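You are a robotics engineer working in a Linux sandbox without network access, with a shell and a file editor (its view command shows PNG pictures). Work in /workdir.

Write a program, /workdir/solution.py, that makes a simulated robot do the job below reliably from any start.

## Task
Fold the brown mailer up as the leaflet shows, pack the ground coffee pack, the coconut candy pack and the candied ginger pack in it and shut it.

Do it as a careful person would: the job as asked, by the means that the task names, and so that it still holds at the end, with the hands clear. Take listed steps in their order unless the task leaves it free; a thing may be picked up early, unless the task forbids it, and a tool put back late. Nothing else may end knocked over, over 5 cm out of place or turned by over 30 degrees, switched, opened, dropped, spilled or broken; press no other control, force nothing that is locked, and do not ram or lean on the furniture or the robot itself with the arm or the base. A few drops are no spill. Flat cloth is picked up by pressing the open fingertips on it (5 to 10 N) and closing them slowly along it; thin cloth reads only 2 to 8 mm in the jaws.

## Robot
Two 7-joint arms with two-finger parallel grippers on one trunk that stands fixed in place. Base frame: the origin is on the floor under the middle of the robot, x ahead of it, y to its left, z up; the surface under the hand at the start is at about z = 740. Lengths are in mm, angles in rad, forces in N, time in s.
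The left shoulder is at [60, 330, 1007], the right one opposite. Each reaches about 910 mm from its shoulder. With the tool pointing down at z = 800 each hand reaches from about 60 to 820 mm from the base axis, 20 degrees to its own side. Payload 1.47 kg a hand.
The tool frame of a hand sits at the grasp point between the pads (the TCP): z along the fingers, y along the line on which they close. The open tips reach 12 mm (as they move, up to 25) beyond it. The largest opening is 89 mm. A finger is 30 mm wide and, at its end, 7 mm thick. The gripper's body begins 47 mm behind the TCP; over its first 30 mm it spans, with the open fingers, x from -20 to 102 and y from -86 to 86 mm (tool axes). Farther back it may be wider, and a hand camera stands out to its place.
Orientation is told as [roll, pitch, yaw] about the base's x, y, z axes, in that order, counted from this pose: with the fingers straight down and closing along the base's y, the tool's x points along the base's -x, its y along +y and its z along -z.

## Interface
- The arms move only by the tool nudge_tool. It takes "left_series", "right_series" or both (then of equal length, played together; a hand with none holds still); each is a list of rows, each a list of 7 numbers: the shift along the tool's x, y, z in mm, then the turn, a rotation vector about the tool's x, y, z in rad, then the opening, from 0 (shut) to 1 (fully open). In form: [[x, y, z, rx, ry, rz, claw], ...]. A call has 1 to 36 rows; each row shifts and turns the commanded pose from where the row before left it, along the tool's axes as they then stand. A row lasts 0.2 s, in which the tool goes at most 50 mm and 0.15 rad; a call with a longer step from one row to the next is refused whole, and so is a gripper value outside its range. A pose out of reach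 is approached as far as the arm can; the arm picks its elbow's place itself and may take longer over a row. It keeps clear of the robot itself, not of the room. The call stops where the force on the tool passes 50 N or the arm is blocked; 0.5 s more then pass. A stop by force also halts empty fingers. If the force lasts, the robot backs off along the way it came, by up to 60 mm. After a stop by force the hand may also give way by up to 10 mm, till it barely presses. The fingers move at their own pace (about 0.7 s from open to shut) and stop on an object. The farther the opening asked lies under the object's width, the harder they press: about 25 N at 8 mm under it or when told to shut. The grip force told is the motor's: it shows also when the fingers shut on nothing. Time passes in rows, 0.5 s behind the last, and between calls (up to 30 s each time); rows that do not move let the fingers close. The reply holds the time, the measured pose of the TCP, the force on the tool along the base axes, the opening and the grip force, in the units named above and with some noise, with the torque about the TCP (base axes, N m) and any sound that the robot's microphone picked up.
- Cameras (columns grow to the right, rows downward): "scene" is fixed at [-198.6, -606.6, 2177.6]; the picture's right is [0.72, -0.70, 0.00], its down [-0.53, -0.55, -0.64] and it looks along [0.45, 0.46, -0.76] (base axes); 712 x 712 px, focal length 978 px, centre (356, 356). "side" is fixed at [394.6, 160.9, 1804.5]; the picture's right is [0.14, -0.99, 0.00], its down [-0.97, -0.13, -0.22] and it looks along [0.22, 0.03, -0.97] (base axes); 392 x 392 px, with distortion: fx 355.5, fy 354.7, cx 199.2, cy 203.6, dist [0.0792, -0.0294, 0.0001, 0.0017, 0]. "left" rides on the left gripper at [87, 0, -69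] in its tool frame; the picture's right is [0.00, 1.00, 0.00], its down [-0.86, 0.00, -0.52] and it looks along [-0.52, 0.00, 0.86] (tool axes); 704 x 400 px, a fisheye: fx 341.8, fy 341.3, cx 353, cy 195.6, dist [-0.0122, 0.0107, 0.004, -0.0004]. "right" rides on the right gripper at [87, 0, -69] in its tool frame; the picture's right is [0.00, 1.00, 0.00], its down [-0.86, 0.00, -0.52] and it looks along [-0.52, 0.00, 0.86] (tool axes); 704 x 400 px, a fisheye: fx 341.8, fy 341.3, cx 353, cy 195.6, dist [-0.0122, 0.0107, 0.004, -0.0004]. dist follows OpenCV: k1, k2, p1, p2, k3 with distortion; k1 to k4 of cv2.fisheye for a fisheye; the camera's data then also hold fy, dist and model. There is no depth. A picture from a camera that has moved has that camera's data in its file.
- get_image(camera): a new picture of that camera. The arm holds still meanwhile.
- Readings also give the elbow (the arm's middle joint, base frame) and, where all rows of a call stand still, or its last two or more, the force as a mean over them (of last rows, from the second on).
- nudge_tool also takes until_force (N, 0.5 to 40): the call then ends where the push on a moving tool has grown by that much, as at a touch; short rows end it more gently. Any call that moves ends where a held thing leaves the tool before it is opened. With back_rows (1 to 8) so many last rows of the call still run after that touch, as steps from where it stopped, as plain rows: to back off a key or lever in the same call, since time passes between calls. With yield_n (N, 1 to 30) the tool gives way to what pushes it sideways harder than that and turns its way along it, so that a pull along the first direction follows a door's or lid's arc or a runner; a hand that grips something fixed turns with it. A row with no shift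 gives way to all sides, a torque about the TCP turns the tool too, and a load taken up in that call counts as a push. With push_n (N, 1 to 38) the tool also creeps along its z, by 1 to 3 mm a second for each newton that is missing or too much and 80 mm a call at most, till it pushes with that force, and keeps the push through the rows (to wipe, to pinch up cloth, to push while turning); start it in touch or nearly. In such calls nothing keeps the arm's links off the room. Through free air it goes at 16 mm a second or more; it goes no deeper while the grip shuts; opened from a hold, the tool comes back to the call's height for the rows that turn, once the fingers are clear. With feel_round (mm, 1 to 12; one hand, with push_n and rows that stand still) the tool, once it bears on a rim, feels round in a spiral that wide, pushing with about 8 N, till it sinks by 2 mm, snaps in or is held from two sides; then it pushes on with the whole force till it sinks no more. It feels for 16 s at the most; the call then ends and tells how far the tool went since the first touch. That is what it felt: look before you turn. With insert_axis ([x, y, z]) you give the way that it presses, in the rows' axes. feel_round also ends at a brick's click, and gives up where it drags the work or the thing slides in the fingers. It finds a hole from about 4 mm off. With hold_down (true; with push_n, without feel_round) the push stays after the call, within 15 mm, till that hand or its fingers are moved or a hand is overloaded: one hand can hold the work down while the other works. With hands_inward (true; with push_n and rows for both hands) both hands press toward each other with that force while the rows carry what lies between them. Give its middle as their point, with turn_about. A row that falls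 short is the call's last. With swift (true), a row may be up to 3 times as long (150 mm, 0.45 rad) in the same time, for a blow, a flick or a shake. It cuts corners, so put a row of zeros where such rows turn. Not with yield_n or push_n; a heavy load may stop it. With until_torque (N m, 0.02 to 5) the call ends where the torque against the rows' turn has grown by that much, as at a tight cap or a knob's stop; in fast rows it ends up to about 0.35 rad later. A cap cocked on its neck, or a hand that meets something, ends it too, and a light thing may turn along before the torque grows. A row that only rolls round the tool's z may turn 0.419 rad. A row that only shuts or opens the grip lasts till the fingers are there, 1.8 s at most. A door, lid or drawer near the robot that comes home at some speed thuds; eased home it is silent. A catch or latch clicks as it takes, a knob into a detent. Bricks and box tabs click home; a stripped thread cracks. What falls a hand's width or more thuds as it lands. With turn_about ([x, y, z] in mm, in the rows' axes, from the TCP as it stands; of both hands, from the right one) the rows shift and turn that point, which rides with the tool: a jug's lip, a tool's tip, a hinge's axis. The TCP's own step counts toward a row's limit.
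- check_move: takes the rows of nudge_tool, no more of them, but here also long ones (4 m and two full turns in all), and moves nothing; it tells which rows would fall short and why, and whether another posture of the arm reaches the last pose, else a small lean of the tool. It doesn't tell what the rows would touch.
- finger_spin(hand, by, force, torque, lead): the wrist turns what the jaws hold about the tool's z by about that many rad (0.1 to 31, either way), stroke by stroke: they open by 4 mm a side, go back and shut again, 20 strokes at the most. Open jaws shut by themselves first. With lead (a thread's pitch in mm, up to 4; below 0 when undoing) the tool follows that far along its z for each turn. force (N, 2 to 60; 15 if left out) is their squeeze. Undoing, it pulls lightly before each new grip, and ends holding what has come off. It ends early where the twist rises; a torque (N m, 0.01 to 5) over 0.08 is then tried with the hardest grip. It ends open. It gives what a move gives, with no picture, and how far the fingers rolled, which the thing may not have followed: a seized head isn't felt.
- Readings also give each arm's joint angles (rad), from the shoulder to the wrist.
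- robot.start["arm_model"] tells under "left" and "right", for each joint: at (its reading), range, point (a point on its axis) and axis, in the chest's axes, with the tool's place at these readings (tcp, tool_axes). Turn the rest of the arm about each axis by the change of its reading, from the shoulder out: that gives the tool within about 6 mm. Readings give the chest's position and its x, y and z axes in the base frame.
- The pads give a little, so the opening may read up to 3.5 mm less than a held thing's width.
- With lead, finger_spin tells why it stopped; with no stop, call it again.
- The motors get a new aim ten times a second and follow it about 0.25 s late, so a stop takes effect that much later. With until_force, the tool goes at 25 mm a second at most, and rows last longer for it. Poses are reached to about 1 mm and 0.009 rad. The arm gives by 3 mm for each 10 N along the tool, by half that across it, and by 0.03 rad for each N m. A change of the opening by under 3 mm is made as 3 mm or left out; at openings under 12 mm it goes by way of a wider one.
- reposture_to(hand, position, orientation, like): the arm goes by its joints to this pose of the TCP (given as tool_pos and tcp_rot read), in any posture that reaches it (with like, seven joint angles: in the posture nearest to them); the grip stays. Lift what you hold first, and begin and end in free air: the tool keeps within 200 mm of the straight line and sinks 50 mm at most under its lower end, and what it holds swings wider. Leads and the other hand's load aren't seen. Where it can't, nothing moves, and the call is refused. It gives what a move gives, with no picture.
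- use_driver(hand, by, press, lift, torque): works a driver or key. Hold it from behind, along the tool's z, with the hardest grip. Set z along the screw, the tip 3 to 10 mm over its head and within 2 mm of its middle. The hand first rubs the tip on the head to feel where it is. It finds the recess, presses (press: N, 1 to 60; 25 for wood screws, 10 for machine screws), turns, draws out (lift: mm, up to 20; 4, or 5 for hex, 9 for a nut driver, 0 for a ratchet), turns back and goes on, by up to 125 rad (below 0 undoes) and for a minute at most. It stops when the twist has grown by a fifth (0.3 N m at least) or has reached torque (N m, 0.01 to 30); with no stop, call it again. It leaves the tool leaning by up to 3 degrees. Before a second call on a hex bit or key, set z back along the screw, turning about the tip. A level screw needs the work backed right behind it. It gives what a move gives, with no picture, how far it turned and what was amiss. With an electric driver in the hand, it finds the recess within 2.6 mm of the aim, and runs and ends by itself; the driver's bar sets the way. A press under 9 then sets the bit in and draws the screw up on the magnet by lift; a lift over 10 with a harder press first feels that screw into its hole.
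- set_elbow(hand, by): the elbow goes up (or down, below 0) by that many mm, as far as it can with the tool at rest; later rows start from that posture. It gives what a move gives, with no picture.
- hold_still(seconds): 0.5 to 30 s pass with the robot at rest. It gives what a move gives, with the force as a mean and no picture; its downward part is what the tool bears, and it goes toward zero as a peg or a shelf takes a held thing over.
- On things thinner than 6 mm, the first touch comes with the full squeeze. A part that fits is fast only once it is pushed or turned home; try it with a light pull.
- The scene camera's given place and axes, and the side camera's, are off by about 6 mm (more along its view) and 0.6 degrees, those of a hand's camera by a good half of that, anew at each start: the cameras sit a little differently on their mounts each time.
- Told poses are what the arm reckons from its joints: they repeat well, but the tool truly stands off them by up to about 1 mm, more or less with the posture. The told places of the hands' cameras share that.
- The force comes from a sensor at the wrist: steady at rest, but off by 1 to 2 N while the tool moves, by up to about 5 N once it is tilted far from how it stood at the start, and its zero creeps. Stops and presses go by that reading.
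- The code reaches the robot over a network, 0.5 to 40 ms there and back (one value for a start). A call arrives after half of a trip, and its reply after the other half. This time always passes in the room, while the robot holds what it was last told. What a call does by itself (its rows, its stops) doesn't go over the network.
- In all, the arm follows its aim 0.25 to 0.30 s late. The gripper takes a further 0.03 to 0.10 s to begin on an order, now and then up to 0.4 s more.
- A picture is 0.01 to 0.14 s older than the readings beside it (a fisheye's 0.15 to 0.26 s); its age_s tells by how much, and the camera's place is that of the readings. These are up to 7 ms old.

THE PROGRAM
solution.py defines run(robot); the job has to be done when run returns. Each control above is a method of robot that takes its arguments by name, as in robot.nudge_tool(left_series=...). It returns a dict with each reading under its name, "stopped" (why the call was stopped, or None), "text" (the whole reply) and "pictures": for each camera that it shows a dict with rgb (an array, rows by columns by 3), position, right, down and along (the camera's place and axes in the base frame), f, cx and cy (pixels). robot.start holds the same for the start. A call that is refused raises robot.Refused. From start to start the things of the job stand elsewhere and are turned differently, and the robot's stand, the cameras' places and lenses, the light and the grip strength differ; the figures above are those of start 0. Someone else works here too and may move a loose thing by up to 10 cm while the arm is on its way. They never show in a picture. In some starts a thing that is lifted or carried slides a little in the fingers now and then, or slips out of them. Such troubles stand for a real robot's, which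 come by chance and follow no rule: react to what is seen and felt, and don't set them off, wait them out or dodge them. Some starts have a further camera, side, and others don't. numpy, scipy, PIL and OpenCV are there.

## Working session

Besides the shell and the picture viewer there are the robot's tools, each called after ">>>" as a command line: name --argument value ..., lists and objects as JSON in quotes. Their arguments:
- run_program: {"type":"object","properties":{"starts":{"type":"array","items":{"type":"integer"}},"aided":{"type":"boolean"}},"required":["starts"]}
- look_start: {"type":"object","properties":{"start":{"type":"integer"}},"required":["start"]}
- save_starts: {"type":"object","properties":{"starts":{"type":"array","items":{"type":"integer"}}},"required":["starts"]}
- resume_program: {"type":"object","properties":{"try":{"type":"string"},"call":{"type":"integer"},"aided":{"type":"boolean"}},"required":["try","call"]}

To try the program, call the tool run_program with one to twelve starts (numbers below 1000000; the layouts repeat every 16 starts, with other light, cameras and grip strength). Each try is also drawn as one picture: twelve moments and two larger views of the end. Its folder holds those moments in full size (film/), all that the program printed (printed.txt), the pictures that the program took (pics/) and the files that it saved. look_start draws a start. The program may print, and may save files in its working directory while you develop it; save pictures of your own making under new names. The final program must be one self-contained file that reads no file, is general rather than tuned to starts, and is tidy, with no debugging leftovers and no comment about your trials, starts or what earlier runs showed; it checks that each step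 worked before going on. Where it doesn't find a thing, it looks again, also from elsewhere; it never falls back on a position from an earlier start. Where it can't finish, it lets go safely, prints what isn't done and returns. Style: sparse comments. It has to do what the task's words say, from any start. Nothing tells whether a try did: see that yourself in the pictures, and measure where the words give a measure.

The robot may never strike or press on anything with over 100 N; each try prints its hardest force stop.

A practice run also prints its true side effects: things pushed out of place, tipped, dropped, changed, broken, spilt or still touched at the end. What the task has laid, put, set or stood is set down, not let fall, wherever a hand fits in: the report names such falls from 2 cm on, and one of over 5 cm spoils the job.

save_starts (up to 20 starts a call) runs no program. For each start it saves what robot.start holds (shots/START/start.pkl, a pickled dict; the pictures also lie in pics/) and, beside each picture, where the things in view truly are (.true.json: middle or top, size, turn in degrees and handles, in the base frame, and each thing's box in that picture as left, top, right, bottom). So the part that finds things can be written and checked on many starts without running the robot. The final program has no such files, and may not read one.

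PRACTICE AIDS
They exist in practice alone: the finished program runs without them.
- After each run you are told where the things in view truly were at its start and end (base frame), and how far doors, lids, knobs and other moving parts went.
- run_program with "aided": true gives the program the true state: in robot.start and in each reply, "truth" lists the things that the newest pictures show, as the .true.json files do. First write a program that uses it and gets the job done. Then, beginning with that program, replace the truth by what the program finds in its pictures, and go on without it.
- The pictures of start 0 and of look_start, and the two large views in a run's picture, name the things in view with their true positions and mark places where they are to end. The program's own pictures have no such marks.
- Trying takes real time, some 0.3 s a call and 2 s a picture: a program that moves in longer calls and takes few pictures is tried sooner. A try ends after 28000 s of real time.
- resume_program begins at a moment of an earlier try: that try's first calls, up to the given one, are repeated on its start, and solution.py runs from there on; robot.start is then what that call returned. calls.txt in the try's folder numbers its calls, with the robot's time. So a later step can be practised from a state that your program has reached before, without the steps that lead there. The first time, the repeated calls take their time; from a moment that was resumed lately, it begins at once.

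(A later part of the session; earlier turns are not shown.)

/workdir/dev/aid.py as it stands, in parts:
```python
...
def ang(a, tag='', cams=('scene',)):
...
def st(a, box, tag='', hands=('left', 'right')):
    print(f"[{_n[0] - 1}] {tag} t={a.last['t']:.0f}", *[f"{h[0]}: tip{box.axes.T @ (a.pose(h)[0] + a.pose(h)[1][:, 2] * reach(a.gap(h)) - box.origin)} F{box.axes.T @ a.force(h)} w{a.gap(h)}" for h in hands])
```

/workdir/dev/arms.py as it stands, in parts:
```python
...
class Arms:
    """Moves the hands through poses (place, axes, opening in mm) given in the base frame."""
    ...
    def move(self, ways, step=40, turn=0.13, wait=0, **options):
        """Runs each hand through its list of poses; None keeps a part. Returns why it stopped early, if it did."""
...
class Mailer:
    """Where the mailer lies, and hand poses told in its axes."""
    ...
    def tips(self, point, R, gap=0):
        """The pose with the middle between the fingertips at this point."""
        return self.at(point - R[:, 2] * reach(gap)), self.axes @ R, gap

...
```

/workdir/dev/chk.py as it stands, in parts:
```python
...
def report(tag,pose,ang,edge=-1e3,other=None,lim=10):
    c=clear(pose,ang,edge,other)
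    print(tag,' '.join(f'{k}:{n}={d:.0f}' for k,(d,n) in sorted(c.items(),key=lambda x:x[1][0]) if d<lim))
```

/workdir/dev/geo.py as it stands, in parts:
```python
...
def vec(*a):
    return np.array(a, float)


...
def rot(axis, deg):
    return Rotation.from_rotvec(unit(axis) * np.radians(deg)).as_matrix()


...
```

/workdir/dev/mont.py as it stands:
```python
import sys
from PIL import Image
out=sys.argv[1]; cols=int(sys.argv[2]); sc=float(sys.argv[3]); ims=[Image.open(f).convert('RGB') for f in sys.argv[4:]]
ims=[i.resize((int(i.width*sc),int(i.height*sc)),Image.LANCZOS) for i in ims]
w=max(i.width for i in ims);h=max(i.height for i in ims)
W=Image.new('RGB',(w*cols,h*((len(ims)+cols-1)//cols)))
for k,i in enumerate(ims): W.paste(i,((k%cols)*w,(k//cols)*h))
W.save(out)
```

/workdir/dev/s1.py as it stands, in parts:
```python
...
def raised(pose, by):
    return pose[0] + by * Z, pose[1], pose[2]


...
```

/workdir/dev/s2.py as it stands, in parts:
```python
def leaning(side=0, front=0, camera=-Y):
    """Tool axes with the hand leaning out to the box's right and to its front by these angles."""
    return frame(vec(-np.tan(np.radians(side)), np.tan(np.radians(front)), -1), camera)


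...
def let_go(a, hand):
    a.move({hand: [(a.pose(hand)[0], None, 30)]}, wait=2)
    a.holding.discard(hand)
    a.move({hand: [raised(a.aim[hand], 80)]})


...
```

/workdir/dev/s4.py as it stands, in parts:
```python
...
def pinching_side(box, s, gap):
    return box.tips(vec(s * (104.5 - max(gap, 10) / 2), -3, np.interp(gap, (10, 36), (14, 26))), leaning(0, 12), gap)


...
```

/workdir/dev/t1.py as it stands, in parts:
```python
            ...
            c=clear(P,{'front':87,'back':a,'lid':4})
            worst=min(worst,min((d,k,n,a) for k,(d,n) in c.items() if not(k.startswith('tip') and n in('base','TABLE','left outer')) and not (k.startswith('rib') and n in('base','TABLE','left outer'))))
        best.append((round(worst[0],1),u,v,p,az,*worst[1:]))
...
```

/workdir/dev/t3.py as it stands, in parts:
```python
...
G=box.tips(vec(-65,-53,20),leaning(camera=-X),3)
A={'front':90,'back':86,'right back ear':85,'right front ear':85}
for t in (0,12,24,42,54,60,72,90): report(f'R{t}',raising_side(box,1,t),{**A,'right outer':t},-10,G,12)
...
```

```bash
cd /workdir/dev && cat s1.py s2.py s3.py s4.py
```

```text
WEIGHT_CENTRE = vec(0, 55, 0)


def wrap(deg):
    return (deg + 180) % 360 - 180


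def stretch(hand, p, R):
    """Distance from the shoulder to the wrist; the arm gives out at about 640."""
    w = p - 247 * R[:, 2] - vec(60, -330 * SIDE[hand], 1007)
    along = w @ R[:, 2]
    return np.hypot(np.linalg.norm(w - along * R[:, 2]) - 76, along)


def home(hand):
    return vec(370, -340 * SIDE[hand], 1020), None, None


def raised(pose, by):
    return pose[0] + by * Z, pose[1], pose[2]


def best_stroke(box, shift, turn, edge):
    """A hand, its pressing pose and its end pose, to drag the flat blank part of the way."""
    options = []
    whole = min(1, 90 / max(np.linalg.norm(shift), 1), 45 / max(abs(turn), 1))
    for part in whole * vec(1, 0.7, 0.4):
        for site in (vec(-103, 0, 3), vec(103, 0, 3), vec(-92, 154, 3), vec(92, 154, 3)):
            arm = box.axes @ (site - WEIGHT_CENTRE)
            way = (part * shift + rot(Z, part * turn) @ arm - arm) / 0.68
            for hand in SIDE:
                for x in (X, -X):
                    p, R, gap = box.tips(site, frame(-Z, x), JAWS)
                    twist = part * turn / 0.6
                    yaw = -SIDE[hand] * swing_and_yaw(hand, R)[1]
                    far = max(stretch(hand, p, R), stretch(hand, p + way, R))
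                    if (far < 620 and min(p[0], p[0] + 0.8 * way[0]) > edge + 25
                            and all(0 < y < 290 for y in (yaw, yaw - SIDE[hand] * twist))):
                        options.append((100 * part / whole - far / 10 - abs(yaw - 130) / 20, hand, (p, R, gap),
                                        (p + way, rot(Z, twist) @ R, gap)))
    if not options:
        raise Trouble('the blank lies out of reach')
    return max(options, key=lambda o: o[0])[1:]


def slide_to_edge(a, look, edge):
    for _ in range(14):
        box = look()
        turn = wrap(-90 - box.yaw)
        shift = vec(edge + 108, 0, TABLE) - box.at(WEIGHT_CENTRE)
        if abs(turn) < 4 and abs(box.origin[0] - edge - 53) < 7 and abs(shift[1]) < 40:
            return box
        shift[1] -= np.clip(shift[1], -25, 25)
        hand, start, end = best_stroke(box, shift, turn, edge)
        a.move({hand: [raised(start, 110), raised(start, 20)], OTHER[hand]: [home(OTHER[hand])]})
        a.press(hand, start, 10)
        sunk = a.aim[hand][0] - start[0]
        a.move({hand: [(end[0] + sunk, *end[1:])]}, step=12, turn=0.08)
        a.lift(hand, 110)
    raise Trouble('the blank could not be brought to the edge')


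HOLD_MIDDLE = frame(vec(sin(20), 0, -cos(20)), -X)


def hold(a, hand, box, u, v, R, gap=0, push=25, over=60):
    low = 15 * abs(R[2, 0]) + (gap / 2 + 6) * abs(R[2, 1])
    pose = box.tips(vec(u, v, 3 + low), R, gap)
    a.move({hand: [raised(pose, over), raised(pose, 15)]})
    a.press(hand, pose, push)


def flank(box, point, R, depth):
    """The pose with the shut fingers' upper flank, that far from their end, at this point."""
    side = R[:, 0] * np.sign(R[2, 0])
    return box.tips(point - 15 * side + depth * R[:, 2], R)


def from_front(pitch):
    return frame(vec(0, sin(pitch), -cos(pitch)), -Y)


def crease_back(a, box):
    def under(angle):
        return flank(box, vec(35, 52 - 157 * cos(angle) - 1.5 * sin(angle), 157 * sin(angle)), from_front(30), 18)

    hold(a, 'left', box, -15, 78, HOLD_MIDDLE)
    below = flank(box, vec(35, -108, -5), from_front(30), 18)
    aside = flank(box, vec(35, -130, -5), from_front(30), 18)
    a.move({'right': [raised(aside, 150), aside]})
    a.move({'right': [below] + [under(t) for t in range(0, 66, 5)]}, step=10, wait=10); st(a, box, 'B top'); ang(a)
    a.move({'right': [under(t) for t in range(60, -1, -5)] + [below, aside]}, step=15)
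    a.lift('left')


def fold_front(a, box, most=146):
    def arc(angle):
        along, normal = vec(0, -cos(angle), sin(angle)), vec(0, -sin(angle), -cos(angle))
        hinge = vec(35, -52, 1.5) + 1.5 * normal
        if angle < 60:
            return flank(box, hinge + 53 * along, from_front(30), 18)
        return box.touch(hinge + 38 * along, normal, from_front(30))

    hold(a, 'left', box, -15, 10, HOLD_MIDDLE, over=40)
    aside = flank(box, vec(35, -130, -5), from_front(30), 18)
    a.move({'right': [aside, flank(box, vec(35, -108, -5), from_front(30), 18)]})
    a.move({'right': [arc(t) for t in [*range(0, 141, 10), most]]}, step=6); st(a, box, 'C top')
    a.wait(7); st(a, box, 'C held'); ang(a)
    a.move({'right': [arc(t) for t in range(130, 59, -10)]}, step=8)


def leaning(side=0, front=0, camera=-Y):
    """Tool axes with the hand leaning out to the box's right and to its front by these angles."""
    return frame(vec(-np.tan(np.radians(side)), np.tan(np.radians(front)), -1), camera)


def behind_back(box, angle):
    u, r, roll = (np.interp(angle, (15, 45, 100, 112, 120, 128, 135), values) for values in (
        (125, 118, 112, 100, 60, 0, -20), (118, 118, 115, 110, 90, 50, 38), (50, 50, 50, 40, 15, 0, 0)))
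    R = leaning(side=roll, camera=Y)
    along, normal = vec(0, cos(angle), sin(angle)), vec(0, sin(angle), -cos(angle))
    past_wing = max(0, R[:, 2] @ normal) * (140 - u) / sin(50)
    return box.touch(vec(u, 52, 1.5) + r * along + (1.5 + past_wing) * normal, normal, R)


def round_back_ear(box, s, angle):
    side, front, z, r = (np.interp(angle, (0, 50, 90, 130), values) for values in (
        (50, 48, 25, 5), (0, 12, 20, 18), (14, 16, 20, 22), (40, 37, 33, 33)))
    along, normal = vec(s * cos(angle), -sin(angle), 0), vec(s * sin(angle), cos(angle), 0)
    return box.touch(vec(s * 100, 52, z) + r * along + 1.5 * normal, normal, leaning(s * side, front))


def round_front_ear(box, s, angle):
    along, normal = vec(s * cos(angle), sin(angle), 0), vec(s * sin(angle), -cos(angle), 0)
    return box.touch(vec(s * 100, -52, 14) + 33 * along + 1.5 * normal, normal, leaning())


def grip_front(a, hand, box, u):
    R = leaning(camera=SIDE[hand] * X)
    pose = box.tips(vec(u, -53, 20), R, 3)
    a.move({hand: [(pose[0] + 70 * Z, pose[1], 34), (*pose[:2], 34)]}, step=25)
    a.move({hand: [(None, None, 0)]}, wait=2)
    a.holding.add(hand)
    a.move({hand: [(pose[0] - 1.5 * Z, None, None)]})


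def let_go(a, hand):
    a.move({hand: [(a.pose(hand)[0], None, 30)]}, wait=2)
    a.holding.discard(hand)
    a.move({hand: [raised(a.aim[hand], 80)]})


def fold_back(a, box, begin, most, seconds):
    def aside(angle):
        p, R, gap = behind_back(box, angle)
        return p + box.axes @ vec(55, 0, 0), R, gap

    angles = [t for t in [*range(begin, 100, 5), *range(100, 141, 4)] if t < most] + [most]
    a.move({'right': [raised(aside(begin), 60), aside(begin)]})
    a.move({'right': [behind_back(box, t) for t in angles]}, step=12); st(a, box, 'D top')
    a.wait(seconds); st(a, box, 'D held'); ang(a)
    end = int(0.45 * most)
    a.move({'right': [behind_back(box, t) for t in angles[::-1] if t >= end] + [aside(end)]}, step=14)


def fold_ears(a, hand, box, most=135):
    s = SIDE[hand]
    first = round_back_ear(box, s, -18)
    aside = first[0] + box.axes @ vec(s * 50, 0, 0), *first[1:]
    a.move({hand: [raised(aside, 100), aside]})
    a.move({hand: [round_back_ear(box, s, t) for t in [*range(-15, most, 10), most]]}, step=8, wait=10); st(a, box, 'back ear'); ang(a)
    a.move({hand: [round_back_ear(box, s, t) for t in range(most, 55, -10)] + [box.tips(vec(s * 150, 0, 80), leaning(s * 20))]}, step=12)
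    first = round_front_ear(box, s, -25)
    a.move({hand: [raised(first, 66), first]})
    a.move({hand: [round_front_ear(box, s, t) for t in [*range(-25, most, 10), most]]}, step=8, wait=10); st(a, box, 'front ear'); ang(a)
    a.move({hand: [round_front_ear(box, s, t) for t in range(most, 55, -10)] + [box.tips(vec(s * 160, -30, 90), leaning())]}, step=12)


PACK = vec(44, 70, 22)


def over_pack(hand, place, yaw, z, gap):
    """The pose that has the jaws across a pack whose short side runs along this yaw."""
    options = [frame(-Z, rot(Z, yaw + t) @ X) for t in (90, -90)]
    R = min(options, key=lambda R: abs(-SIDE[hand] * swing_and_yaw(hand, R)[1] - 110))
    return vec(*place[:2], TABLE + z + reach(PACK[0])), R, gap


def park(a, hand, place, yaw, spot):
    p, R, gap = over_pack(hand, place, yaw, 6, 72)
    a.move({hand: [(p + 100 * Z, R, gap), (p, R, gap)]}, step=30)
    a.move({hand: [(None, None, 41)]}, wait=3); print('grip', a.gap(hand), a.last[hand + '_grip_force'])
    q = vec(*spot, p[2])
    a.move({hand: [(p + 8 * Z, None, None), (q + 8 * Z, None, None), (q, None, None)]}, step=25)
    a.move({hand: [(None, None, 65)]}, wait=2)
    a.move({hand: [(q + 120 * Z, None, None)]})


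def inner_finger(box, s, corner, v, R, gap):
    """The pose with the inner finger's outer corner at this (u, z) of the right side, or its mirror image."""
    inward = R[:, 1] * np.sign(-s * R[0, 1])
    return box.tips(vec(s * corner[0], v, corner[1]) - (gap / 2 + 6) * inward, R, gap)


def raising_side(box, s, angle):
    roll, front, v = (np.interp(angle, (20, 45, 60, 90), values) for values in (
        (30, 30, 32, 22), (0, 0, 5, 12), (-35, -25, -15, -3)))
    along, normal = vec(cos(angle), sin(angle)), vec(sin(angle), -cos(angle))
    corner = vec(103, 1.5) + 1.5 * normal
    if angle < 60:
        corner += 112 * along + 22 * vec(-sin(roll), -cos(roll)) + 6 * vec(cos(roll), -sin(roll))
    else:
        corner += np.interp(angle, (60, 90), (90, 97)) * along + np.interp(angle, (60, 80), (6, 0)) * normal
    return inner_finger(box, s, corner, v, leaning(s * roll, front), 0)


def rolling_side(box, s, angle):
    roll, gap = np.interp(angle, (0, 60), (22, 0)), np.interp(angle, (0, 60, 95, 115, 130), (0, 80, 80, 62, 40))
    along, normal = vec(-sin(angle), cos(angle)), vec(cos(angle), sin(angle))
    corner = vec(103 - 7 * sin(angle / 2), 54.5 + 7 * cos(angle / 2)) + 38 * along + 1.5 * normal
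    corner[0] -= np.interp(angle, (80, 100), (0, 6))
    return inner_finger(box, s, corner, -3, leaning(s * roll, 12), gap)


def pinching_side(box, s, gap):
    return box.tips(vec(s * (104.5 - max(gap, 10) / 2), -3, np.interp(gap, (10, 36), (14, 26))), leaning(0, 12), gap)


def roll_side(a, hand, box):
    s = SIDE[hand]
    p, R, _ = raising_side(box, s, 0)
    below = p + box.axes @ vec(s * 3, 0, -5), R, 0
    aside = p + box.axes @ vec(s * 25, 0, -5), R, 0
    a.move({hand: [raised(aside, 100), raised(aside, 35)]})
    if a.move({hand: [aside]}, until_force=6):
        raise Trouble('no room beside the table')
    a.move({hand: [below] + [raising_side(box, s, t) for t in range(0, 91, 6)]}, step=10); st(a, box, 'raised'); ang(a)
    for ts in (range(0, 61, 5), range(65, 96, 5), range(100, 131, 5)):
        a.move({hand: [rolling_side(box, s, t) for t in ts]}, step=8); st(a, box, f'roll {ts[-1]}'); ang(a, cams=('scene', hand))
    for gs in ((34, 28, 22), (18, 14, 10, 0)):
        a.move({hand: [pinching_side(box, s, g) for g in gs]}, step=8, wait=3); st(a, box, f'pinch {gs[-1]}'); ang(a, cams=('scene', hand))
    a.move({hand: [(None, None, 30)]}, wait=2)
    a.move({hand: [raised(a.aim[hand], 90)]}, step=20)
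```

```bash
cd /workdir/dev && cat e11.py e12.py e13.py e14.py e15.py; cat chk.py; ls ../runs; ls ../start0/pics
```

```text
def run(robot):
    a = Arms(robot); edge = 450; ang(a)
    for name, spot in (('candied ginger pack', (edge + 70, -420)), ('coconut candy pack', (edge + 180, -420))):
        t = TRUTH[name]; park(a, 'right', t['centre'], t['yaw'], spot)
    box = slide_to_edge(a, lambda: ang(a, 'drag'), edge)
    a.move({'left': [raised(box.tips(vec(-15, 78, 0), HOLD_MIDDLE), 120)], 'right': [box.tips(vec(60, -150, 150), from_front(30))]})
    crease_back(a, box); box = ang(a, 'B done')
    fold_front(a, box); box = ang(a, 'C done')
    a.move({'right': [box.tips(vec(200, -130, 120), from_front(30))]})
    a.lift('left', 80); ang(a, 'C free')
    hold(a, 'left', box, -185, 0, HOLD_MIDDLE, 76, 30, over=100); box = ang(a, 'held')
    a.move({'right': [box.tips(vec(220, -50, 150), leaning(30, 0, Y))]})
    fold_back(a, box); box = ang(a, 'D done')
    a.lift('left', 110); box = ang(a, 'free')


def run(robot):
    a = Arms(robot); edge = 450
    box = Mailer(503, 21, -92)
    a.move({'right': [box.tips(vec(200, -130, 130), from_front(30))], 'left': [raised(a.aim['left'], 30)]})
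    hold(a, 'left', box, -15, -25, leaning(-10, 25, -X), over=70); box = ang(a, 'held')
    a.move({'right': [box.tips(vec(240, 50, 130), leaning(40, 0, Y))]})
    fold_back(a, box, 15, 110, 2); ang(a, 'D1 done')
    a.lift('left', 40)
    a.move({'right': [box.tips(vec(240, 0, 130), leaning(30, 0, Y)), box.tips(vec(100, -150, 130), from_front(30))]}); box = ang(a, 'free')
    fold_front(a, box); box = ang(a, 'C done')
    a.move({'right': [box.tips(vec(200, -130, 120), from_front(30))]})
    a.lift('left', 80); ang(a, 'C free')
    hold(a, 'left', box, -185, 0, HOLD_MIDDLE, 76, 30, over=80); box = ang(a, 'held')
    a.move({'right': [box.tips(vec(240, 0, 130), leaning(30, 0, Y))]})
    fold_back(a, box, 45, 146, 7); box = ang(a, 'D done')
    a.lift('left', 110); box = ang(a, 'free')


def run(robot):
    a = Arms(robot); edge = 450; box = ang(a)
    a.move({'right': [box.tips(vec(240, 20, 130), leaning(30))], 'left': [box.tips(vec(-120, -55, 110), leaning(camera=-X), 34)]})
    grip_front(a, 'left', box, -65); st(a, box, 'grip'); box = ang(a, 'gripped')
    fold_ears(a, 'right', box); ang(a, 'right ears', ('scene', 'right'))
    let_go(a, 'left')
    a.move({'left': [box.tips(vec(-220, -30, 130), leaning(-30))]}); box = ang(a, 'free')
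    a.move({'right': [box.tips(vec(120, -55, 110), leaning(camera=X), 34)]})
    grip_front(a, 'right', box, 65); st(a, box, 'grip'); box = ang(a, 'gripped')
    fold_ears(a, 'left', box); ang(a, 'left ears', ('scene', 'left'))
    p, R, g = a.aim['right']
    a.move({'right': [(p + vec(edge + 10 - box.origin[0], 0, 0), R, g)]}, step=10); box = ang(a, 'pulled')
    roll_side(a, 'left', box); ang(a, 'left side', ('scene', 'left'))
    let_go(a, 'right'); ang(a, 'end')


def run(robot):
    a = Arms(robot); edge = 430; box = ang(a)
    p, R, g = a.aim['right']; a.aim['right'] = p, R, 0; a.holding.add('right')
    a.move({'right': [(p + vec(edge + 8 - box.origin[0], 0, 0), R, 0)]}, step=10); box = ang(a, 'pulled')
    roll_side(a, 'left', box); ang(a, 'left side', ('scene', 'left'))
    let_go(a, 'right'); ang(a, 'end')


def run(robot):
    a = Arms(robot); box = ang(a)
    a.holding.add('left'); a.aim['left'] = (*a.pose('left'), 0); a._resync('right', 0)
    def arc(angle, r=38):
        along, normal = vec(0, -cos(angle), sin(angle)), vec(0, -sin(angle), -cos(angle))
        return box.touch(vec(35, -52, 1.5) + 1.5 * normal + r * along, normal, from_front(30))
    for t in range(148, 181, 4):
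        a.move({'right': [arc(t, 42)]}, step=3, wait=2); st(a, box, f'{t}', ['right']); ang(a)
        if np.linalg.norm(a.force('right')) > 33: break
    a.wait(7); st(a, box, 'held', ['right']); ang(a)
    a.move({'right': [arc(x) for x in range(t, 59, -10)]}, step=8); ang(a, 'rest')
from geo import *
def samples():
    S={}
    for n,(_,_,_,poly) in PANELS.items():
        P=np.array(poly,np.float32); lo=P.min(0); hi=P.max(0)
        g=[(u,v) for u in np.arange(lo[0],hi[0],4) for v in np.arange(lo[1],hi[1],4) if cv2.pointPolygonTest(P,(float(u),float(v)),False)>=0]
        for a,b in zip(P,np.roll(P,-1,0)): g+=list(np.linspace(a,b,int(np.linalg.norm(b-a)/1.5)+2))
        g=np.array(g); S[n]=np.c_[g,np.full(len(g),1.5)]
    return S
S=samples()
def parts(w):
    L=reach(w); P={}
    for s,n in((1,'+'),(-1,'-')):
        def bx(x,y,z): return np.array([[x[0],min(s*y[0],s*y[1]),z[0]],[x[1],max(s*y[0],s*y[1]),z[1]]],float)
        P['tip'+n]=bx((-15,15),(w/2,w/2+6),(L-16,L)); P['rib'+n]=bx((-15,15),(w/2,w/2+12),(L-58,L-16)); P['knk'+n]=bx((-15,15),(w/2,max(48,w/2+42)),(-95,L-62))
    P['body']=np.array([[-30,-53,-150],[37,53,-42.]]); P['bbox']=np.array([[-57,-25,-118],[-35,25,-80.]])
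    P['cam']=np.array([[70,-22,-103],[110,22,-65.]]); P['arm']=np.array([[37,-10,-125],[70,10,-90.]]); P['wrist']=np.array([[-45,-45,-270],[45,45,-150.]])
    return P
def sd(q,b):
    d=np.maximum(b[0]-q,q-b[1]); return np.linalg.norm(np.maximum(d,0),axis=-1)+np.minimum(d.max(-1),0)
def corners(b): return np.array([[b[i,0],b[j,1],b[k,2]] for i in(0,1) for j in(0,1) for k in(0,1)])
def surf(b,st=8):
    g=np.stack(np.meshgrid(*[np.linspace(b[0,i],b[1,i],int((b[1,i]-b[0,i])/st)+2) for i in range(3)]),-1).reshape(-1,3); return g
def clear(pose,ang,edge=-1e3,other=None):
    p,R,w=pose; F=folded(ang); out={}
    Q={n:(S[n]@F[n][0].T+F[n][1]-p)@R for n in S}
    for k,b in parts(w).items():
        best=min((sd(q,b).min()-1.5,n) for n,q in Q.items())
        c=surf(b)@R.T+p; t=np.maximum(c[:,2],edge-c[:,1]).min()
        best=min(best,(t,'TABLE'))
        if other is not None:
            q=(c-other[0])@other[1]
            best=min(best,min((sd(q,b2).min(),'o.'+k2) for k2,b2 in parts(other[2]).items()))
        out[k]=best
    return out
def report(tag,pose,ang,edge=-1e3,other=None,lim=10):
    c=clear(pose,ang,edge,other)
    print(tag,' '.join(f'{k}:{n}={d:.0f}' for k,(d,n) in sorted(c.items(),key=lambda x:x[1][0]) if d<lim))
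002_start7
003_start7
004_start7
005_start7
006_start7
007_start7
008_start7
009_start7
010_start7
011_start7
012_start7
013_start7
014_start7
015_start7
016_start7
017_start7
018_start7
019_start7
020_start7
021_start7
022_start7
023_start7
000_left.json
000_left.png
000_right.json
000_right.png
000_scene.json
000_scene.png
000_side.json
000_side.png
```

View /workdir/start0/pics/000_scene.png

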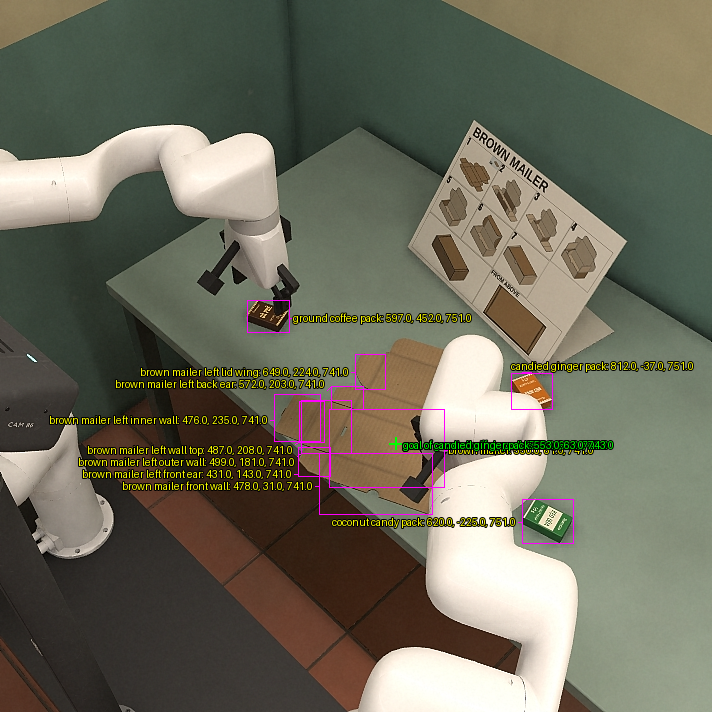

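```bash
cd /workdir && cat runs/022_start7/printed.txt; ls runs/022_start7/pics runs/022_start7/film; tail -30 runs/022_start7/calls.txt; cat runs/021_start7/printed.txt
```

```text
[1]  (chain 75) 499 22 742 -90 0 fw=90 lbe=69 lfe=75 rbe=70 rfe=74
[3] pulled (chain 75) 439 21 742 -90 0 fw=90 lbe=69 lfe=75 rbe=70 rfe=74
[6] raised t=294 l: tip[-109.1   -2.3   96.7] F[-1.9 -1.1 -0.1] w0.0 r: tip[ 63.8 -51.5  18.8] F[0.5 0.2 0.5] w2.8
[7]  (chain 72) 439 21 742 -90 0 fw=90 lbe=88 lfe=89 liw=6 low=85 lwt=11 rbe=70 rfe=74
[8] roll 60 t=297 l: tip[-112.9   -1.9   82.5] F[-0.8 -0.4  2.2] w80.8 r: tip[ 63.7 -51.5  18.5] F[-0.2  0.8 -1.6] w2.8
[10]  (chain 73) 439 21 742 -90 0 fw=90 lbe=94 lfe=90 liw=13 low=90 lwt=46 rbe=70 rfe=74
[11] roll 95 t=300 l: tip[-101.    -2.3   58.5] F[-1.6  0.2  1.8] w80.8 r: tip[ 63.1 -51.9  19. ] F[ 0.9 -0.  -1.6] w2.8
[13]  (chain 73) 439 22 742 -90 0 fw=90 lbe=98 lfe=90 liw=30 low=90 lwt=63 rbe=70 rfe=74
[14] roll 130 t=302 l: tip[-86.3  -2.1  35.5] F[-1.5 -0.3  2.5] w40.0 r: tip[ 63.3 -51.8  19. ] F[ 0.8  0.1 -1.6] w2.8
[16]  439 22 742 -90 0 bw=73 fw=90 lbe=94 lfe=89 liw=71 low=90 lwt=58 rbe=70 rfe=74
[17] pinch 22 t=304 l: tip[-93.2  -1.3  25. ] F[-5.2 -1.9 13.1] w24.8 r: tip[ 64.1 -51.9  18.5] F[ 3.2 -0.  -2. ] w3.2
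[19]  (chain 73) 439 21 742 -90 0 fw=90 lbe=90 lfe=89 liw=108 low=89 lwt=47 rbe=70 rfe=74
[20] pinch 0 t=306 l: tip[-96.3  -0.9  21.7] F[-1.5 -2.3 18.3] w18.3 r: tip[ 63.9 -51.9  18.9] F[ 2.6 -0.  -1.5] w3.2
[22]  (chain 74) 439 21 742 -90 0 fw=90 lbe=89 lfe=90 liw=116 low=90 lwt=49 rbe=70 rfe=74
[26] left side (chain 75) 439 22 742 -90 1 fw=89 lbe=74 lfe=86 liw=64 low=50 lwt=32 rbe=70 rfe=74
[29] end (chain 75) 439 22 741 -90 0 fw=82 lbe=74 lfe=79 liw=64 low=50 lwt=32 rbe=70 rfe=74 rlw=1
runs/022_start7/film:
00_194s.png
01_218s.png
02_230s.png
03_264s.png
04_280s.png
05_282s.png
06_294s.png
07_300s.png
08_302s.png
09_306s.png
10_310s.png
11_312s.png

runs/022_start7/pics:
176_left.json
176_left.png
177_scene.json
177_scene.png
179_scene.json
179_scene.png
183_scene.json
183_scene.png
185_scene.json
185_scene.png
186_left.json
186_left.png
188_scene.json
188_scene.png
189_left.json
189_left.png
191_scene.json
191_scene.png
192_left.json
192_left.png
194_scene.json
194_scene.png
195_left.json
195_left.png
197_scene.json
197_scene.png
198_left.json
198_left.png
201_scene.json
201_scene.png
202_left.json
202_left.png
205_scene.json
205_scene.png
140 280.3 s get_image
141 280.3 s get_image
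142 282.3 s nudge_tool
143 282.3 s get_image
144 284.3 s nudge_tool
145 286.2 s nudge_tool
146 293.6 s nudge_tool
147 293.7 s get_image
148 296.9 s nudge_tool
149 296.9 s get_image
150 296.9 s get_image
151 299.7 s nudge_tool
152 299.7 s get_image
153 299.8 s get_image
154 301.7 s nudge_tool
155 301.8 s get_image
156 301.8 s get_image
157 304.3 s nudge_tool
158 304.3 s get_image
159 304.4 s get_image
160 306.3 s nudge_tool
161 306.3 s get_image
162 306.4 s get_image
163 308.6 s nudge_tool
164 310.2 s nudge_tool
165 310.2 s get_image
166 310.2 s get_image
167 311.4 s nudge_tool
168 312.3 s nudge_tool
169 312.4 s get_image
[1]  (chain 82) 502 21 741 -90 0 lbe=-1 rbe=-1 rlw=1
[5] grip t=203 l: tip[-65.1 -52.5  19.2] F[-0.5 -0.3  0.8] w2.8 r: tip[240.3  20.2 129.7] F[ 0.   0.6 -0.4] w0.0
[6] gripped 501 22 742 -90 0 bw=80 fw=90 lbe=-1 rlw=1
[9] back ear t=214 l: tip[-64.3 -51.5  19.2] F[-1.2  0.5  1.1] w3.2 r: tip[87.7 17.8 22. ] F[ 1.  -0.2 -0.4] w0.0
[10]  501 22 742 -90 0 bw=76 fw=90 rbe=126 rlw=1
[13] front ear t=226 l: tip[-64.3 -51.9  19.2] F[-1.6 -1.2  1.3] w2.8 r: tip[ 88.6 -17.3  14. ] F[ 0.9  0.8 -0.3] w0.0
[14]  501 22 742 -90 0 bw=75 fw=90 rbe=70 rfe=135 rlw=1
[17] right ears (chain 76) 501 22 742 -90 0 fw=90 lbe=-1 rbe=70 rfe=74 rlw=1
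[22] free (chain 76) 501 22 741 -90 0 fw=82 rbe=70 rfe=74 rlw=1
[27] grip t=255 l: tip[-220.3  -30.3  130.5] F[-1.  -0.8  0. ] w0.0 r: tip[ 64.7 -53.   19.2] F[-0.1  0.2 -0.1] w2.8
[28] gripped 499 22 742 -90 0 bw=75 fw=90 rbe=70 rfe=74 rlw=1
[31] back ear t=265 l: tip[-88.2  17.4  22.9] F[-1.4 -1.2 -0.2] w0.0 r: tip[ 64.9 -50.9  19.2] F[0.6 0.7 0.2] w3.2
[32]  500 21 742 -90 0 bw=78 fw=89 lbe=124 rbe=70 rfe=74
[35] front ear t=277 l: tip[-88.  -17.5  13.4] F[-1.   0.7  0.2] w0.0 r: tip[ 64.8 -51.2  19.1] F[ 0.7 -0.3 -0.3] w2.8
[36]  499 22 742 -90 0 bw=75 fw=90 lbe=69 lfe=137 rbe=70 rfe=74
[39] left ears (chain 75) 499 22 742 -90 0 fw=90 lbe=69 lfe=75 rbe=70 rfe=74
[41] pulled (chain 75) 461 21 742 -90 0 fw=90 lbe=69 lfe=75 rbe=70 rfe=74
  [42] note: ['stops so far: 1, the hardest at 88 N']
  [42] stop: stopped in row 8 (left hand): the force on the tool passed its limit at 88 N (the readings are from 
  [43] note: ['stops so far: 2, the hardest at 88 N']
  [43] stop: stopped in row 4 (left hand): the force on the tool passed its limit at 70 N (the readings are from 
[43] raised t=285 l: tip[-237.4  -29.8    1.5] F[-1.8 -0.6  3.8] w2.4 r: tip[ 64.5 -51.3  18.7] F[ 0.1  0.8 -0.1] w2.8
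[44]  461 21 742 -90 0 bw=75 fw=90 lfe=75 rbe=70 rfe=74
  [45] note: ['stops so far: 2, the hardest at 88 N']
[45] roll 60 t=292 l: tip[-114.    -2.    81.7] F[-0.5 -0.3 -0.1] w80.4 r: tip[ 64.  -51.4  18.9] F[ 0.   0.4 -0.1] w2.8
[47]  (chain 75) 461 21 742 -90 0 fw=90 lbe=69 lfe=75 rbe=70 rfe=74
  [48] note: ['stops so far: 2, the hardest at 88 N']
[48] roll 95 t=294 l: tip[-101.1   -3.5   58. ] F[-0.6 -0.4 -0.2] w80.4 r: tip[ 64.  -51.4  18.9] F[-0.4  0.3  0.2] w2.8
[50]  (chain 75) 461 21 742 -90 0 fw=90 lbe=69 lfe=75 rbe=70 rfe=74
  [51] note: ['stops so far: 2, the hardest at 88 N']
[51] roll 130 t=296 l: tip[-86.8  -3.1  34.5] F[-0.8 -0.3  0.1] w40.0 r: tip[ 64.  -51.4  18.9] F[0.1 0.2 0. ] w2.8
[53]  461 21 742 -90 0 bw=74 fw=90 lbe=69 lfe=84 rbe=70 rfe=74
  [54] note: ['stops so far: 2, the hardest at 88 N']
[54] pinch 22 t=298 l: tip[-93.  -3.  19.] F[-0.9 -0.3 -0.3] w22.4 r: tip[ 64.  -51.5  18.9] F[0.1 0.2 0.2] w2.8
[56]  461 21 742 -90 0 bw=74 fw=90 lbe=69 lfe=88 rbe=70 rfe=74
  [57] note: ['stops so far: 2, the hardest at 88 N']
[57] pinch 0 t=301 l: tip[-100.    -2.9   13.8] F[-2.  -0.2 -0.1] w3.2 r: tip[ 64.4 -51.4  18.8] F[ 1.7  0.2 -0.1] w2.8
[59]  (chain 75) 461 21 742 -90 0 fw=90 lbe=69 lfe=90 rbe=70 rfe=74
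  [60] note: ['stops so far: 2, the hardest at 88 N']
  [61] note: ['stops so far: 2, the hardest at 88 N']
[63] left side 461 21 742 -90 0 bw=73 fw=90 lbe=68 lfe=75 rbe=70 rfe=74
  [64] note: ['stops so far: 2, the hardest at 88 N']
  [65] note: ['stops so far: 2, the hardest at 88 N']
[66] end (chain 74) 461 21 741 -90 0 fw=82 lbe=68 lfe=75 rbe=70 rfe=74 rlw=1
```

```bash
cd /workdir && python3 dev/mont.py /tmp/m.png 2 1.0 runs/022_start7/pics/189_left.png runs/022_start7/pics/192_left.png runs/022_start7/pics/198_left.png runs/022_start7/pics/202_left.png
```

```text
(no output)
```

View /tmp/m.png

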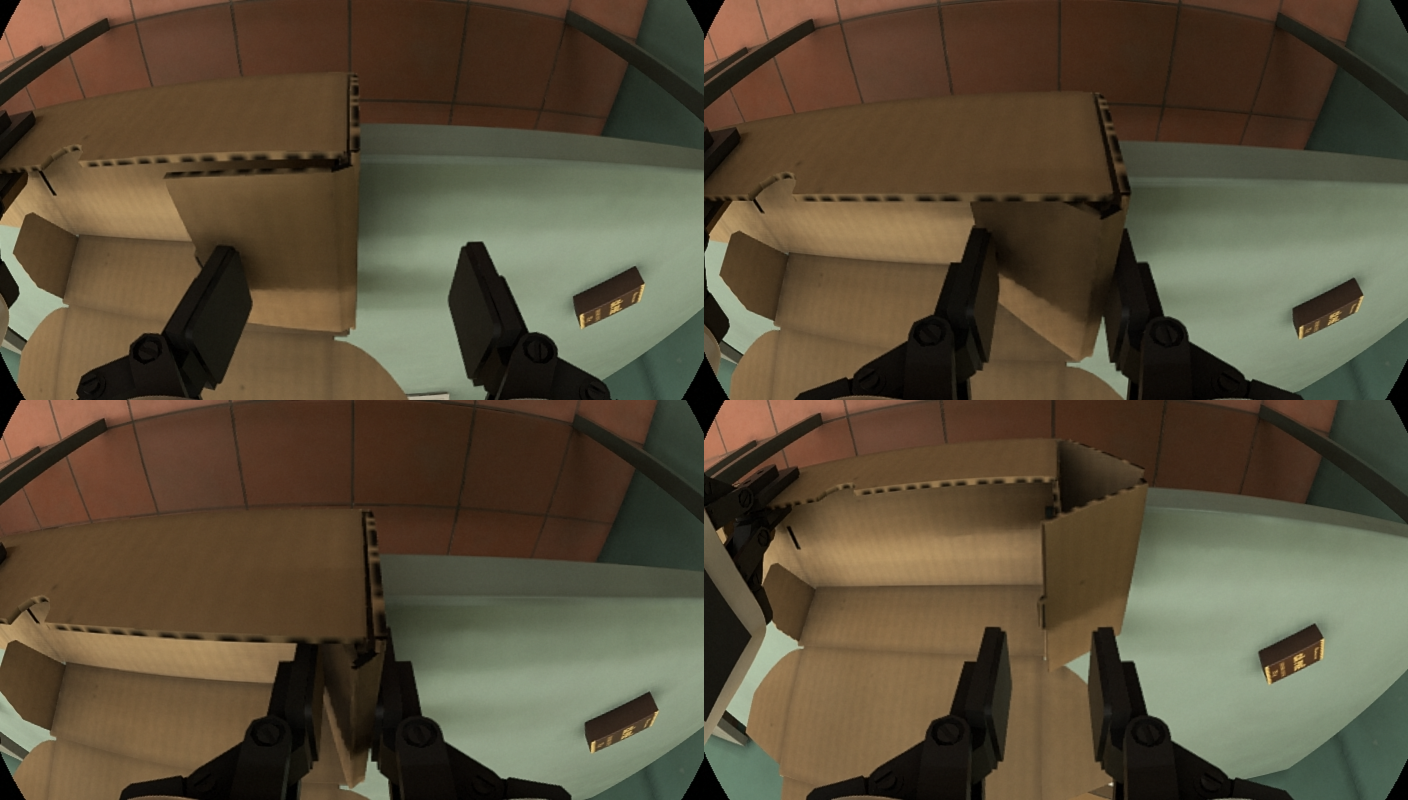

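```bash
cd /workdir/dev && cat t3.py | head -30; cat >> s4.py <<'EOF'


def on_back_ear(box, s, lean, gap):
    """The jaws across the back ear, with the back wall leaning out by this angle."""
    point = vec(s * 100, 52, 1.5) + rot(X, -lean) @ vec(0, -28, 12)
    return box.tips(point, leaning(0, 20 - lean), 3)[:2] + (gap,)
EOF
cat > e16.py <<'EOF'


def run(robot):
    a = Arms(robot); box = ang(a)
    a.holding.add('right'); a.aim['right'] = (*a.pose('right'), 0)
    a.move({'left': [pinching_side(box, -1, g) for g in (34, 28)]}, step=8, wait=3); st(a, box, 'pinch 28'); ang(a)
    let_go(a, 'right'); box = ang(a, 'let go')
    pose = on_back_ear(box, 1, 16, 56)
    a.move({'right': [raised(pose, 75)]})
    a.move({'right': [pose]}, step=15); st(a, box, 'at ear'); ang(a, cams=('scene', 'right'))
    a.move({'right': [(None, None, 0)]}, wait=3); st(a, box, 'ear gripped'); ang(a)
    a.holding.add('right')
    for lean in (8, 2, -2):
        a.move({'right': [on_back_ear(box, 1, lean, 0)]}, step=3, turn=0.05, wait=2); st(a, box, f'lean {lean}'); print(a.last['right_torque']); ang(a)
    for g in (22, 18, 14, 10, 0):
        a.move({'left': [pinching_side(box, -1, g)]}, step=3, wait=3); st(a, box, f'pinch {g}'); ang(a, cams=('scene', 'left'))
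    a.move({'left': [(None, None, 30)]}, wait=2)
    a.move({'left': [raised(a.aim['left'], 90)]}, step=20); ang(a, 'released', ('scene', 'left'))
    let_go(a, 'right'); ang(a, 'end', ('scene', 'left'))
EOF
cat > t4.py <<'EOF'
from chk import *
exec(open('arms.py').read()); exec(open('s1.py').read()); exec(open('s2.py').read()); exec(open('s4.py').read())
box=Mailer(0,0,0); box.origin=vec(0,0,0)
for lean,gap,E in ((16,56,70),(16,3,90),(8,3,90),(0,3,90)):
    A={'front':82,'back':90-lean,'right back ear':E,'right front ear':75,'left back ear':90,'left front ear':90,'left outer':90,'left top':55,'left inner':95}
    report(f'{lean}',on_back_ear(box,1,lean,gap),A,other=pinching_side(box,-1,28))
EOF
python3 t4.py; ./mk.sh geo.py arms.py aid.py s1.py s2.py s3.py s4.py e16.py
```

```text
exec(''.join(open(f).read() for f in ('geo.py','arms.py','s1.py','s2.py','s4.py')))
from chk import report
box=Mailer(0,0,0); box.origin=vec(0,0,0)
G=box.tips(vec(-65,-53,20),leaning(camera=-X),3)
A={'front':90,'back':86,'right back ear':85,'right front ear':85}
for t in (0,12,24,42,54,60,72,90): report(f'R{t}',raising_side(box,1,t),{**A,'right outer':t},-10,G,12)
for t in (15,30,60,90,105,115,130): report(f'r{t}',rolling_side(box,1,t),{**A,'right outer':90,'right top':t/2,'right inner':t/2},-10,G,12)
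for g,t in ((34,135),(22,155),(10,180)): report(f'p{g}',pinching_side(box,1,g),{**A,'right outer':90,'right top':t/2,'right inner':t/2},-10,G,12)
16 bbox:lid=9 tip-:right back ear=10 rib-:right back ear=10
16 tip+:right back ear=0 rib+:right back ear=0 tip-:right back ear=0 rib-:right back ear=0 bbox:lid=9
8 tip+:right back ear=0 rib+:right back ear=0 tip-:right back ear=0 rib-:right back ear=0 bbox:lid=9
0 tip+:right back ear=0 rib+:right back ear=0 tip-:right back ear=0 rib-:right back ear=0 body:right front ear=8 bbox:lid=9
ok
```

>>> resume_program --try "022_start7" --call 156 --aided true

```text
start 7: the program ran to its end; ended at 344 s after 45 calls; force stops 0; side effects: none; picture: runs/024_start7/film.png
truly, at the start (base frame, mm): brown mailer middle [572.0, 72.0, 741.0], turned -87.0 degrees; ground coffee pack middle [580.0, 370.0, 751.0], turned 35.0 degrees; brown mailer inside top [576.0, 72.0, 743.0], turned -87.0 degrees; coconut candy pack middle [694.0, -144.0, 751.0], turned -159.0 degrees; candied ginger pack middle [524.0, -211.0, 751.0], turned 161.0 degrees; brown mailer left inner wall middle [564.0, 261.0, 741.0], turned to 0.0 degrees (shut 90.0, open 0.0); brown mailer left wall top middle [565.0, 232.0, 741.0], turned to -0.0 degrees (shut 90.0, open 0.0); brown mailer left back ear middle [644.0, 198.0, 741.0], turned to 0.0 degrees (shut 90.0, open 0.0); brown mailer left outer wall middle [567.0, 202.0, 741.0], turned to -0.0 degrees (shut 90.0, open 0.0); brown mailer left lid wing middle [722.0, 190.0, 741.0], turned to 0.0 degrees (shut 90.0, open 0.0); brown mailer left front ear middle [490.0, 191.0, 741.0], turned to -0.0 degrees (shut 90.0, open 0.0); brown mailer back wall middle [650.0, 76.0, 741.0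], turned to -0.0 degrees (shut 90.0, open 0.0); brown mailer lid middle [727.0, 79.0, 741.0], turned to -0.0 degrees (shut 90.0, open 0.0); brown mailer front wall middle [495.0, 69.0, 741.0], turned to 0.0 degrees (shut 90.0, open 0.0); brown mailer right front ear middle [501.0, -53.0, 741.0], turned to -0.0 degrees (shut 90.0, open 0.0); brown mailer tuck flap middle [799.0, 82.0, 741.0], turned to -0.0 degrees (shut 90.0, open 0.0)
truly, at the end (base frame, mm): brown mailer middle [443.0, 23.0, 741.0], turned -93.0 degrees; ground coffee pack middle [580.0, 370.0, 751.0], turned 35.0 degrees; brown mailer inside top [447.0, 22.0, 743.0], turned -93.0 degrees; coconut candy pack middle [630.0, -420.0, 751.0], turned -159.0 degrees; candied ginger pack middle [520.0, -419.0, 751.0], turned 161.0 degrees; brown mailer right lid wing middle [505.0, -92.0, 844.0], turned to 1.4 degrees (shut 90.0, open 0.0); brown mailer left inner wall middle [449.0, 137.0, 801.0], turned to 70.6 degrees (shut 90.0, open 0.0); brown mailer left lid wing middle [518.0, 130.0, 844.0], turned to -1.5 degrees (shut 90.0, open 0.0); brown mailer right back ear middle [472.0, -87.0, 770.0], turned to 70.1 degrees (shut 90.0, open 0.0); brown mailer left wall top middle [451.0, 160.0, 786.0], turned to 32.5 degrees (shut 90.0, open 0.0); brown mailer right front ear middle [403.0, -81.0, 769.0], turned to 74.3 degrees (shut 90.0, open 0.0); brown mailer left front ear middle [416.0, 128.0, 769.0], turned to 79.7 degrees (shut 90.0, open 0.0); brown mailer left outer wall middle [450.0, 143.0, 762.0], turned to 50.8 degrees (shut 90.0, open 0.0); brown mailer left back ear middle [483.0, 125.0, 770.0], turned to 78.9 degrees (shut 90.0, open 0.0); brown mailer lid middle [511.0, 19.0, 843.0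], turned to 0.0 degrees (shut 90.0, open 0.0); brown mailer right outer wall middle [436.0, -107.0, 742.0], turned to 0.4 degrees (shut 90.0, open 0.0)
truly, parts that move: brown mailer left inner wall turns from 90 (shut) to 0 (open) degrees: 0 at the start, 0 to 121.1 on the way, 70.6 at the end; brown mailer left wall top turns from 90 (shut) to 0 (open) degrees: -0 at the start, -0.1 to 62.6 on the way, 32.5 at the end; brown mailer left back ear turns from 90 (shut) to 0 (open) degrees: 0 at the start, 0 to 98.4 on the way, 78.9 at the end; brown mailer left outer wall turns from 90 (shut) to 0 (open) degrees: -0 at the start, -0 to 90.5 on the way, 50.8 at the end; brown mailer left lid wing turns from 90 (shut) to 0 (open) degrees: 0 at the start, -3.7 to 0.1 on the way, -1.5 at the end; brown mailer left front ear turns from 90 (shut) to 0 (open) degrees: -0 at the start, -0 to 90 on the way, 79.7 at the end; brown mailer back wall turns from 90 (shut) to 0 (open) degrees: -0 at the start, -0 to 91.6 on the way, 91.6 at the end; brown mailer lid turns from 90 (shut) to 0 (open) degrees: -0 at the start, -0 to 0.4 on the way, 0 at the end
p[99.8 28.6 23.6] F[-0.1  0.1  0. ] w56.0
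[12]  (chain 75) 439 21 742 -91 0 lbe=89 lfe=89 liw=106 low=89 lwt=46 rbe=70 rfe=74 rlw=1
  [13] stop: stopped in row 2 (left hand): the held thing left the tool; the commanded pose is now the measured o
[14] ear gripped t=320 l: tip[-91.4  -4.7  22.8] F[-0.7 -0.3  0. ] w28.4 r: tip[99.8 28.7 20.6] F[-0.1  0.4  0. ] w2.8
[15]  (chain 75) 439 21 742 -91 0 lbe=89 lfe=89 liw=106 low=89 lwt=46 rbe=90 rfe=74 rlw=1
[16] lean 8 t=322 l: tip[-91.4  -4.7  22.8] F[-0.7 -0.2  0.1] w28.4 r: tip[100.7  26.1  17.2] F[ 0.  -0.1 -0.3] w2.8
[-0.03, 0.05, 0.02]
[17]  (chain 83) 439 20 742 -91 0 lbe=89 lfe=89 liw=105 low=88 lwt=48 rbe=90 rfe=74 rlw=1
[18] lean 2 t=324 l: tip[-91.5  -4.9  22.7] F[-1.  -0.4  0.2] w28.4 r: tip[100.9  24.1  14.5] F[0.5 0.5 0.9] w2.8
[-0.03, -0.03, 0.0]
[19]  (chain 89) 439 20 741 -91 0 lbe=89 lfe=89 liw=104 low=88 lwt=49 rbe=90 rfe=74 rlw=1
[20] lean -2 t=325 l: tip[-91.5  -4.9  22.7] F[-1.4 -0.5  0. ] w28.4 r: tip[100.2  24.1  13.5] F[1.1 1.4 3.4] w2.8
[-0.02, 0.07, 0.0]
[21]  (chain 92) 439 20 742 -91 1 lbe=89 lfe=89 liw=104 llw=-3 low=88 lwt=49 rbe=90 rfe=74 rlw=1
[22] pinch 22 t=327 l: tip[-93.6  -3.4  20.1] F[-0.4 -0.3  1.1] w22.0 r: tip[100.7  24.   13.4] F[1.9 1.2 3.6] w2.8
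[24]  (chain 92) 439 20 742 -91 1 lbe=89 lfe=89 liw=111 llw=-4 low=89 lwt=51 rbe=90 rfe=74 rlw=1
  [25] stop: stopped in row 4 (left hand): the held thing left the tool; the commanded pose is now the measured o
[26] pinch 18 t=330 l: tip[-96.   -2.8  17.8] F[-1.  -0.   1.3] w18.1 r: tip[100.5  23.7  13.5] F[-0.1 -0.1  0.4] w2.8
[28]  (chain 92) 439 21 742 -91 1 lbe=90 lfe=89 liw=116 llw=-2 low=90 lwt=51 rbe=90 rfe=74 rlw=1
[29] pinch 14 t=331 l: tip[-97.6  -3.3  16.3] F[-1.6 -0.3  2. ] w12.5 r: tip[101.   24.1  13.5] F[2.3 1.1 0.8] w2.8
[31]  (chain 92) 439 20 742 -91 1 lbe=90 lfe=90 liw=121 llw=-2 low=90 lwt=54 rbe=90 rfe=74 rlw=1
[32] pinch 10 t=332 l: tip[-99.4  -3.5  15.7] F[-2.3 -1.5  4.3] w9.2 r: tip[100.9  23.9  13.5] F[2.1 0.8 0.6] w2.8
[34]  (chain 92) 439 20 742 -91 1 lbe=90 lfe=90 liw=121 llw=-2 low=90 lwt=58 rbe=90 rfe=74 rlw=1
[35] pinch 0 t=339 l: tip[-99.4  -3.5  15.6] F[-2.3 -0.7  4.9] w9.2 r: tip[100.9  23.9  13.5] F[2.2 0.9 0.6] w2.8
[37]  (chain 92) 439 20 742 -91 1 lbe=90 lfe=90 liw=120 llw=-2 low=90 lwt=60 rbe=90 rfe=74 rlw=1
[41] released 443 22 742 -93 1 bw=92 lfe=80 liw=71 llw=-2 lwt=33 rbe=88 rfe=74 rlw=1
[45] end (chain 81) 443 23 741 -93 0 lbe=79 lfe=80 liw=71 llw=-2 low=51 lwt=32 rbe=70 rfe=74 rlw=1
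```

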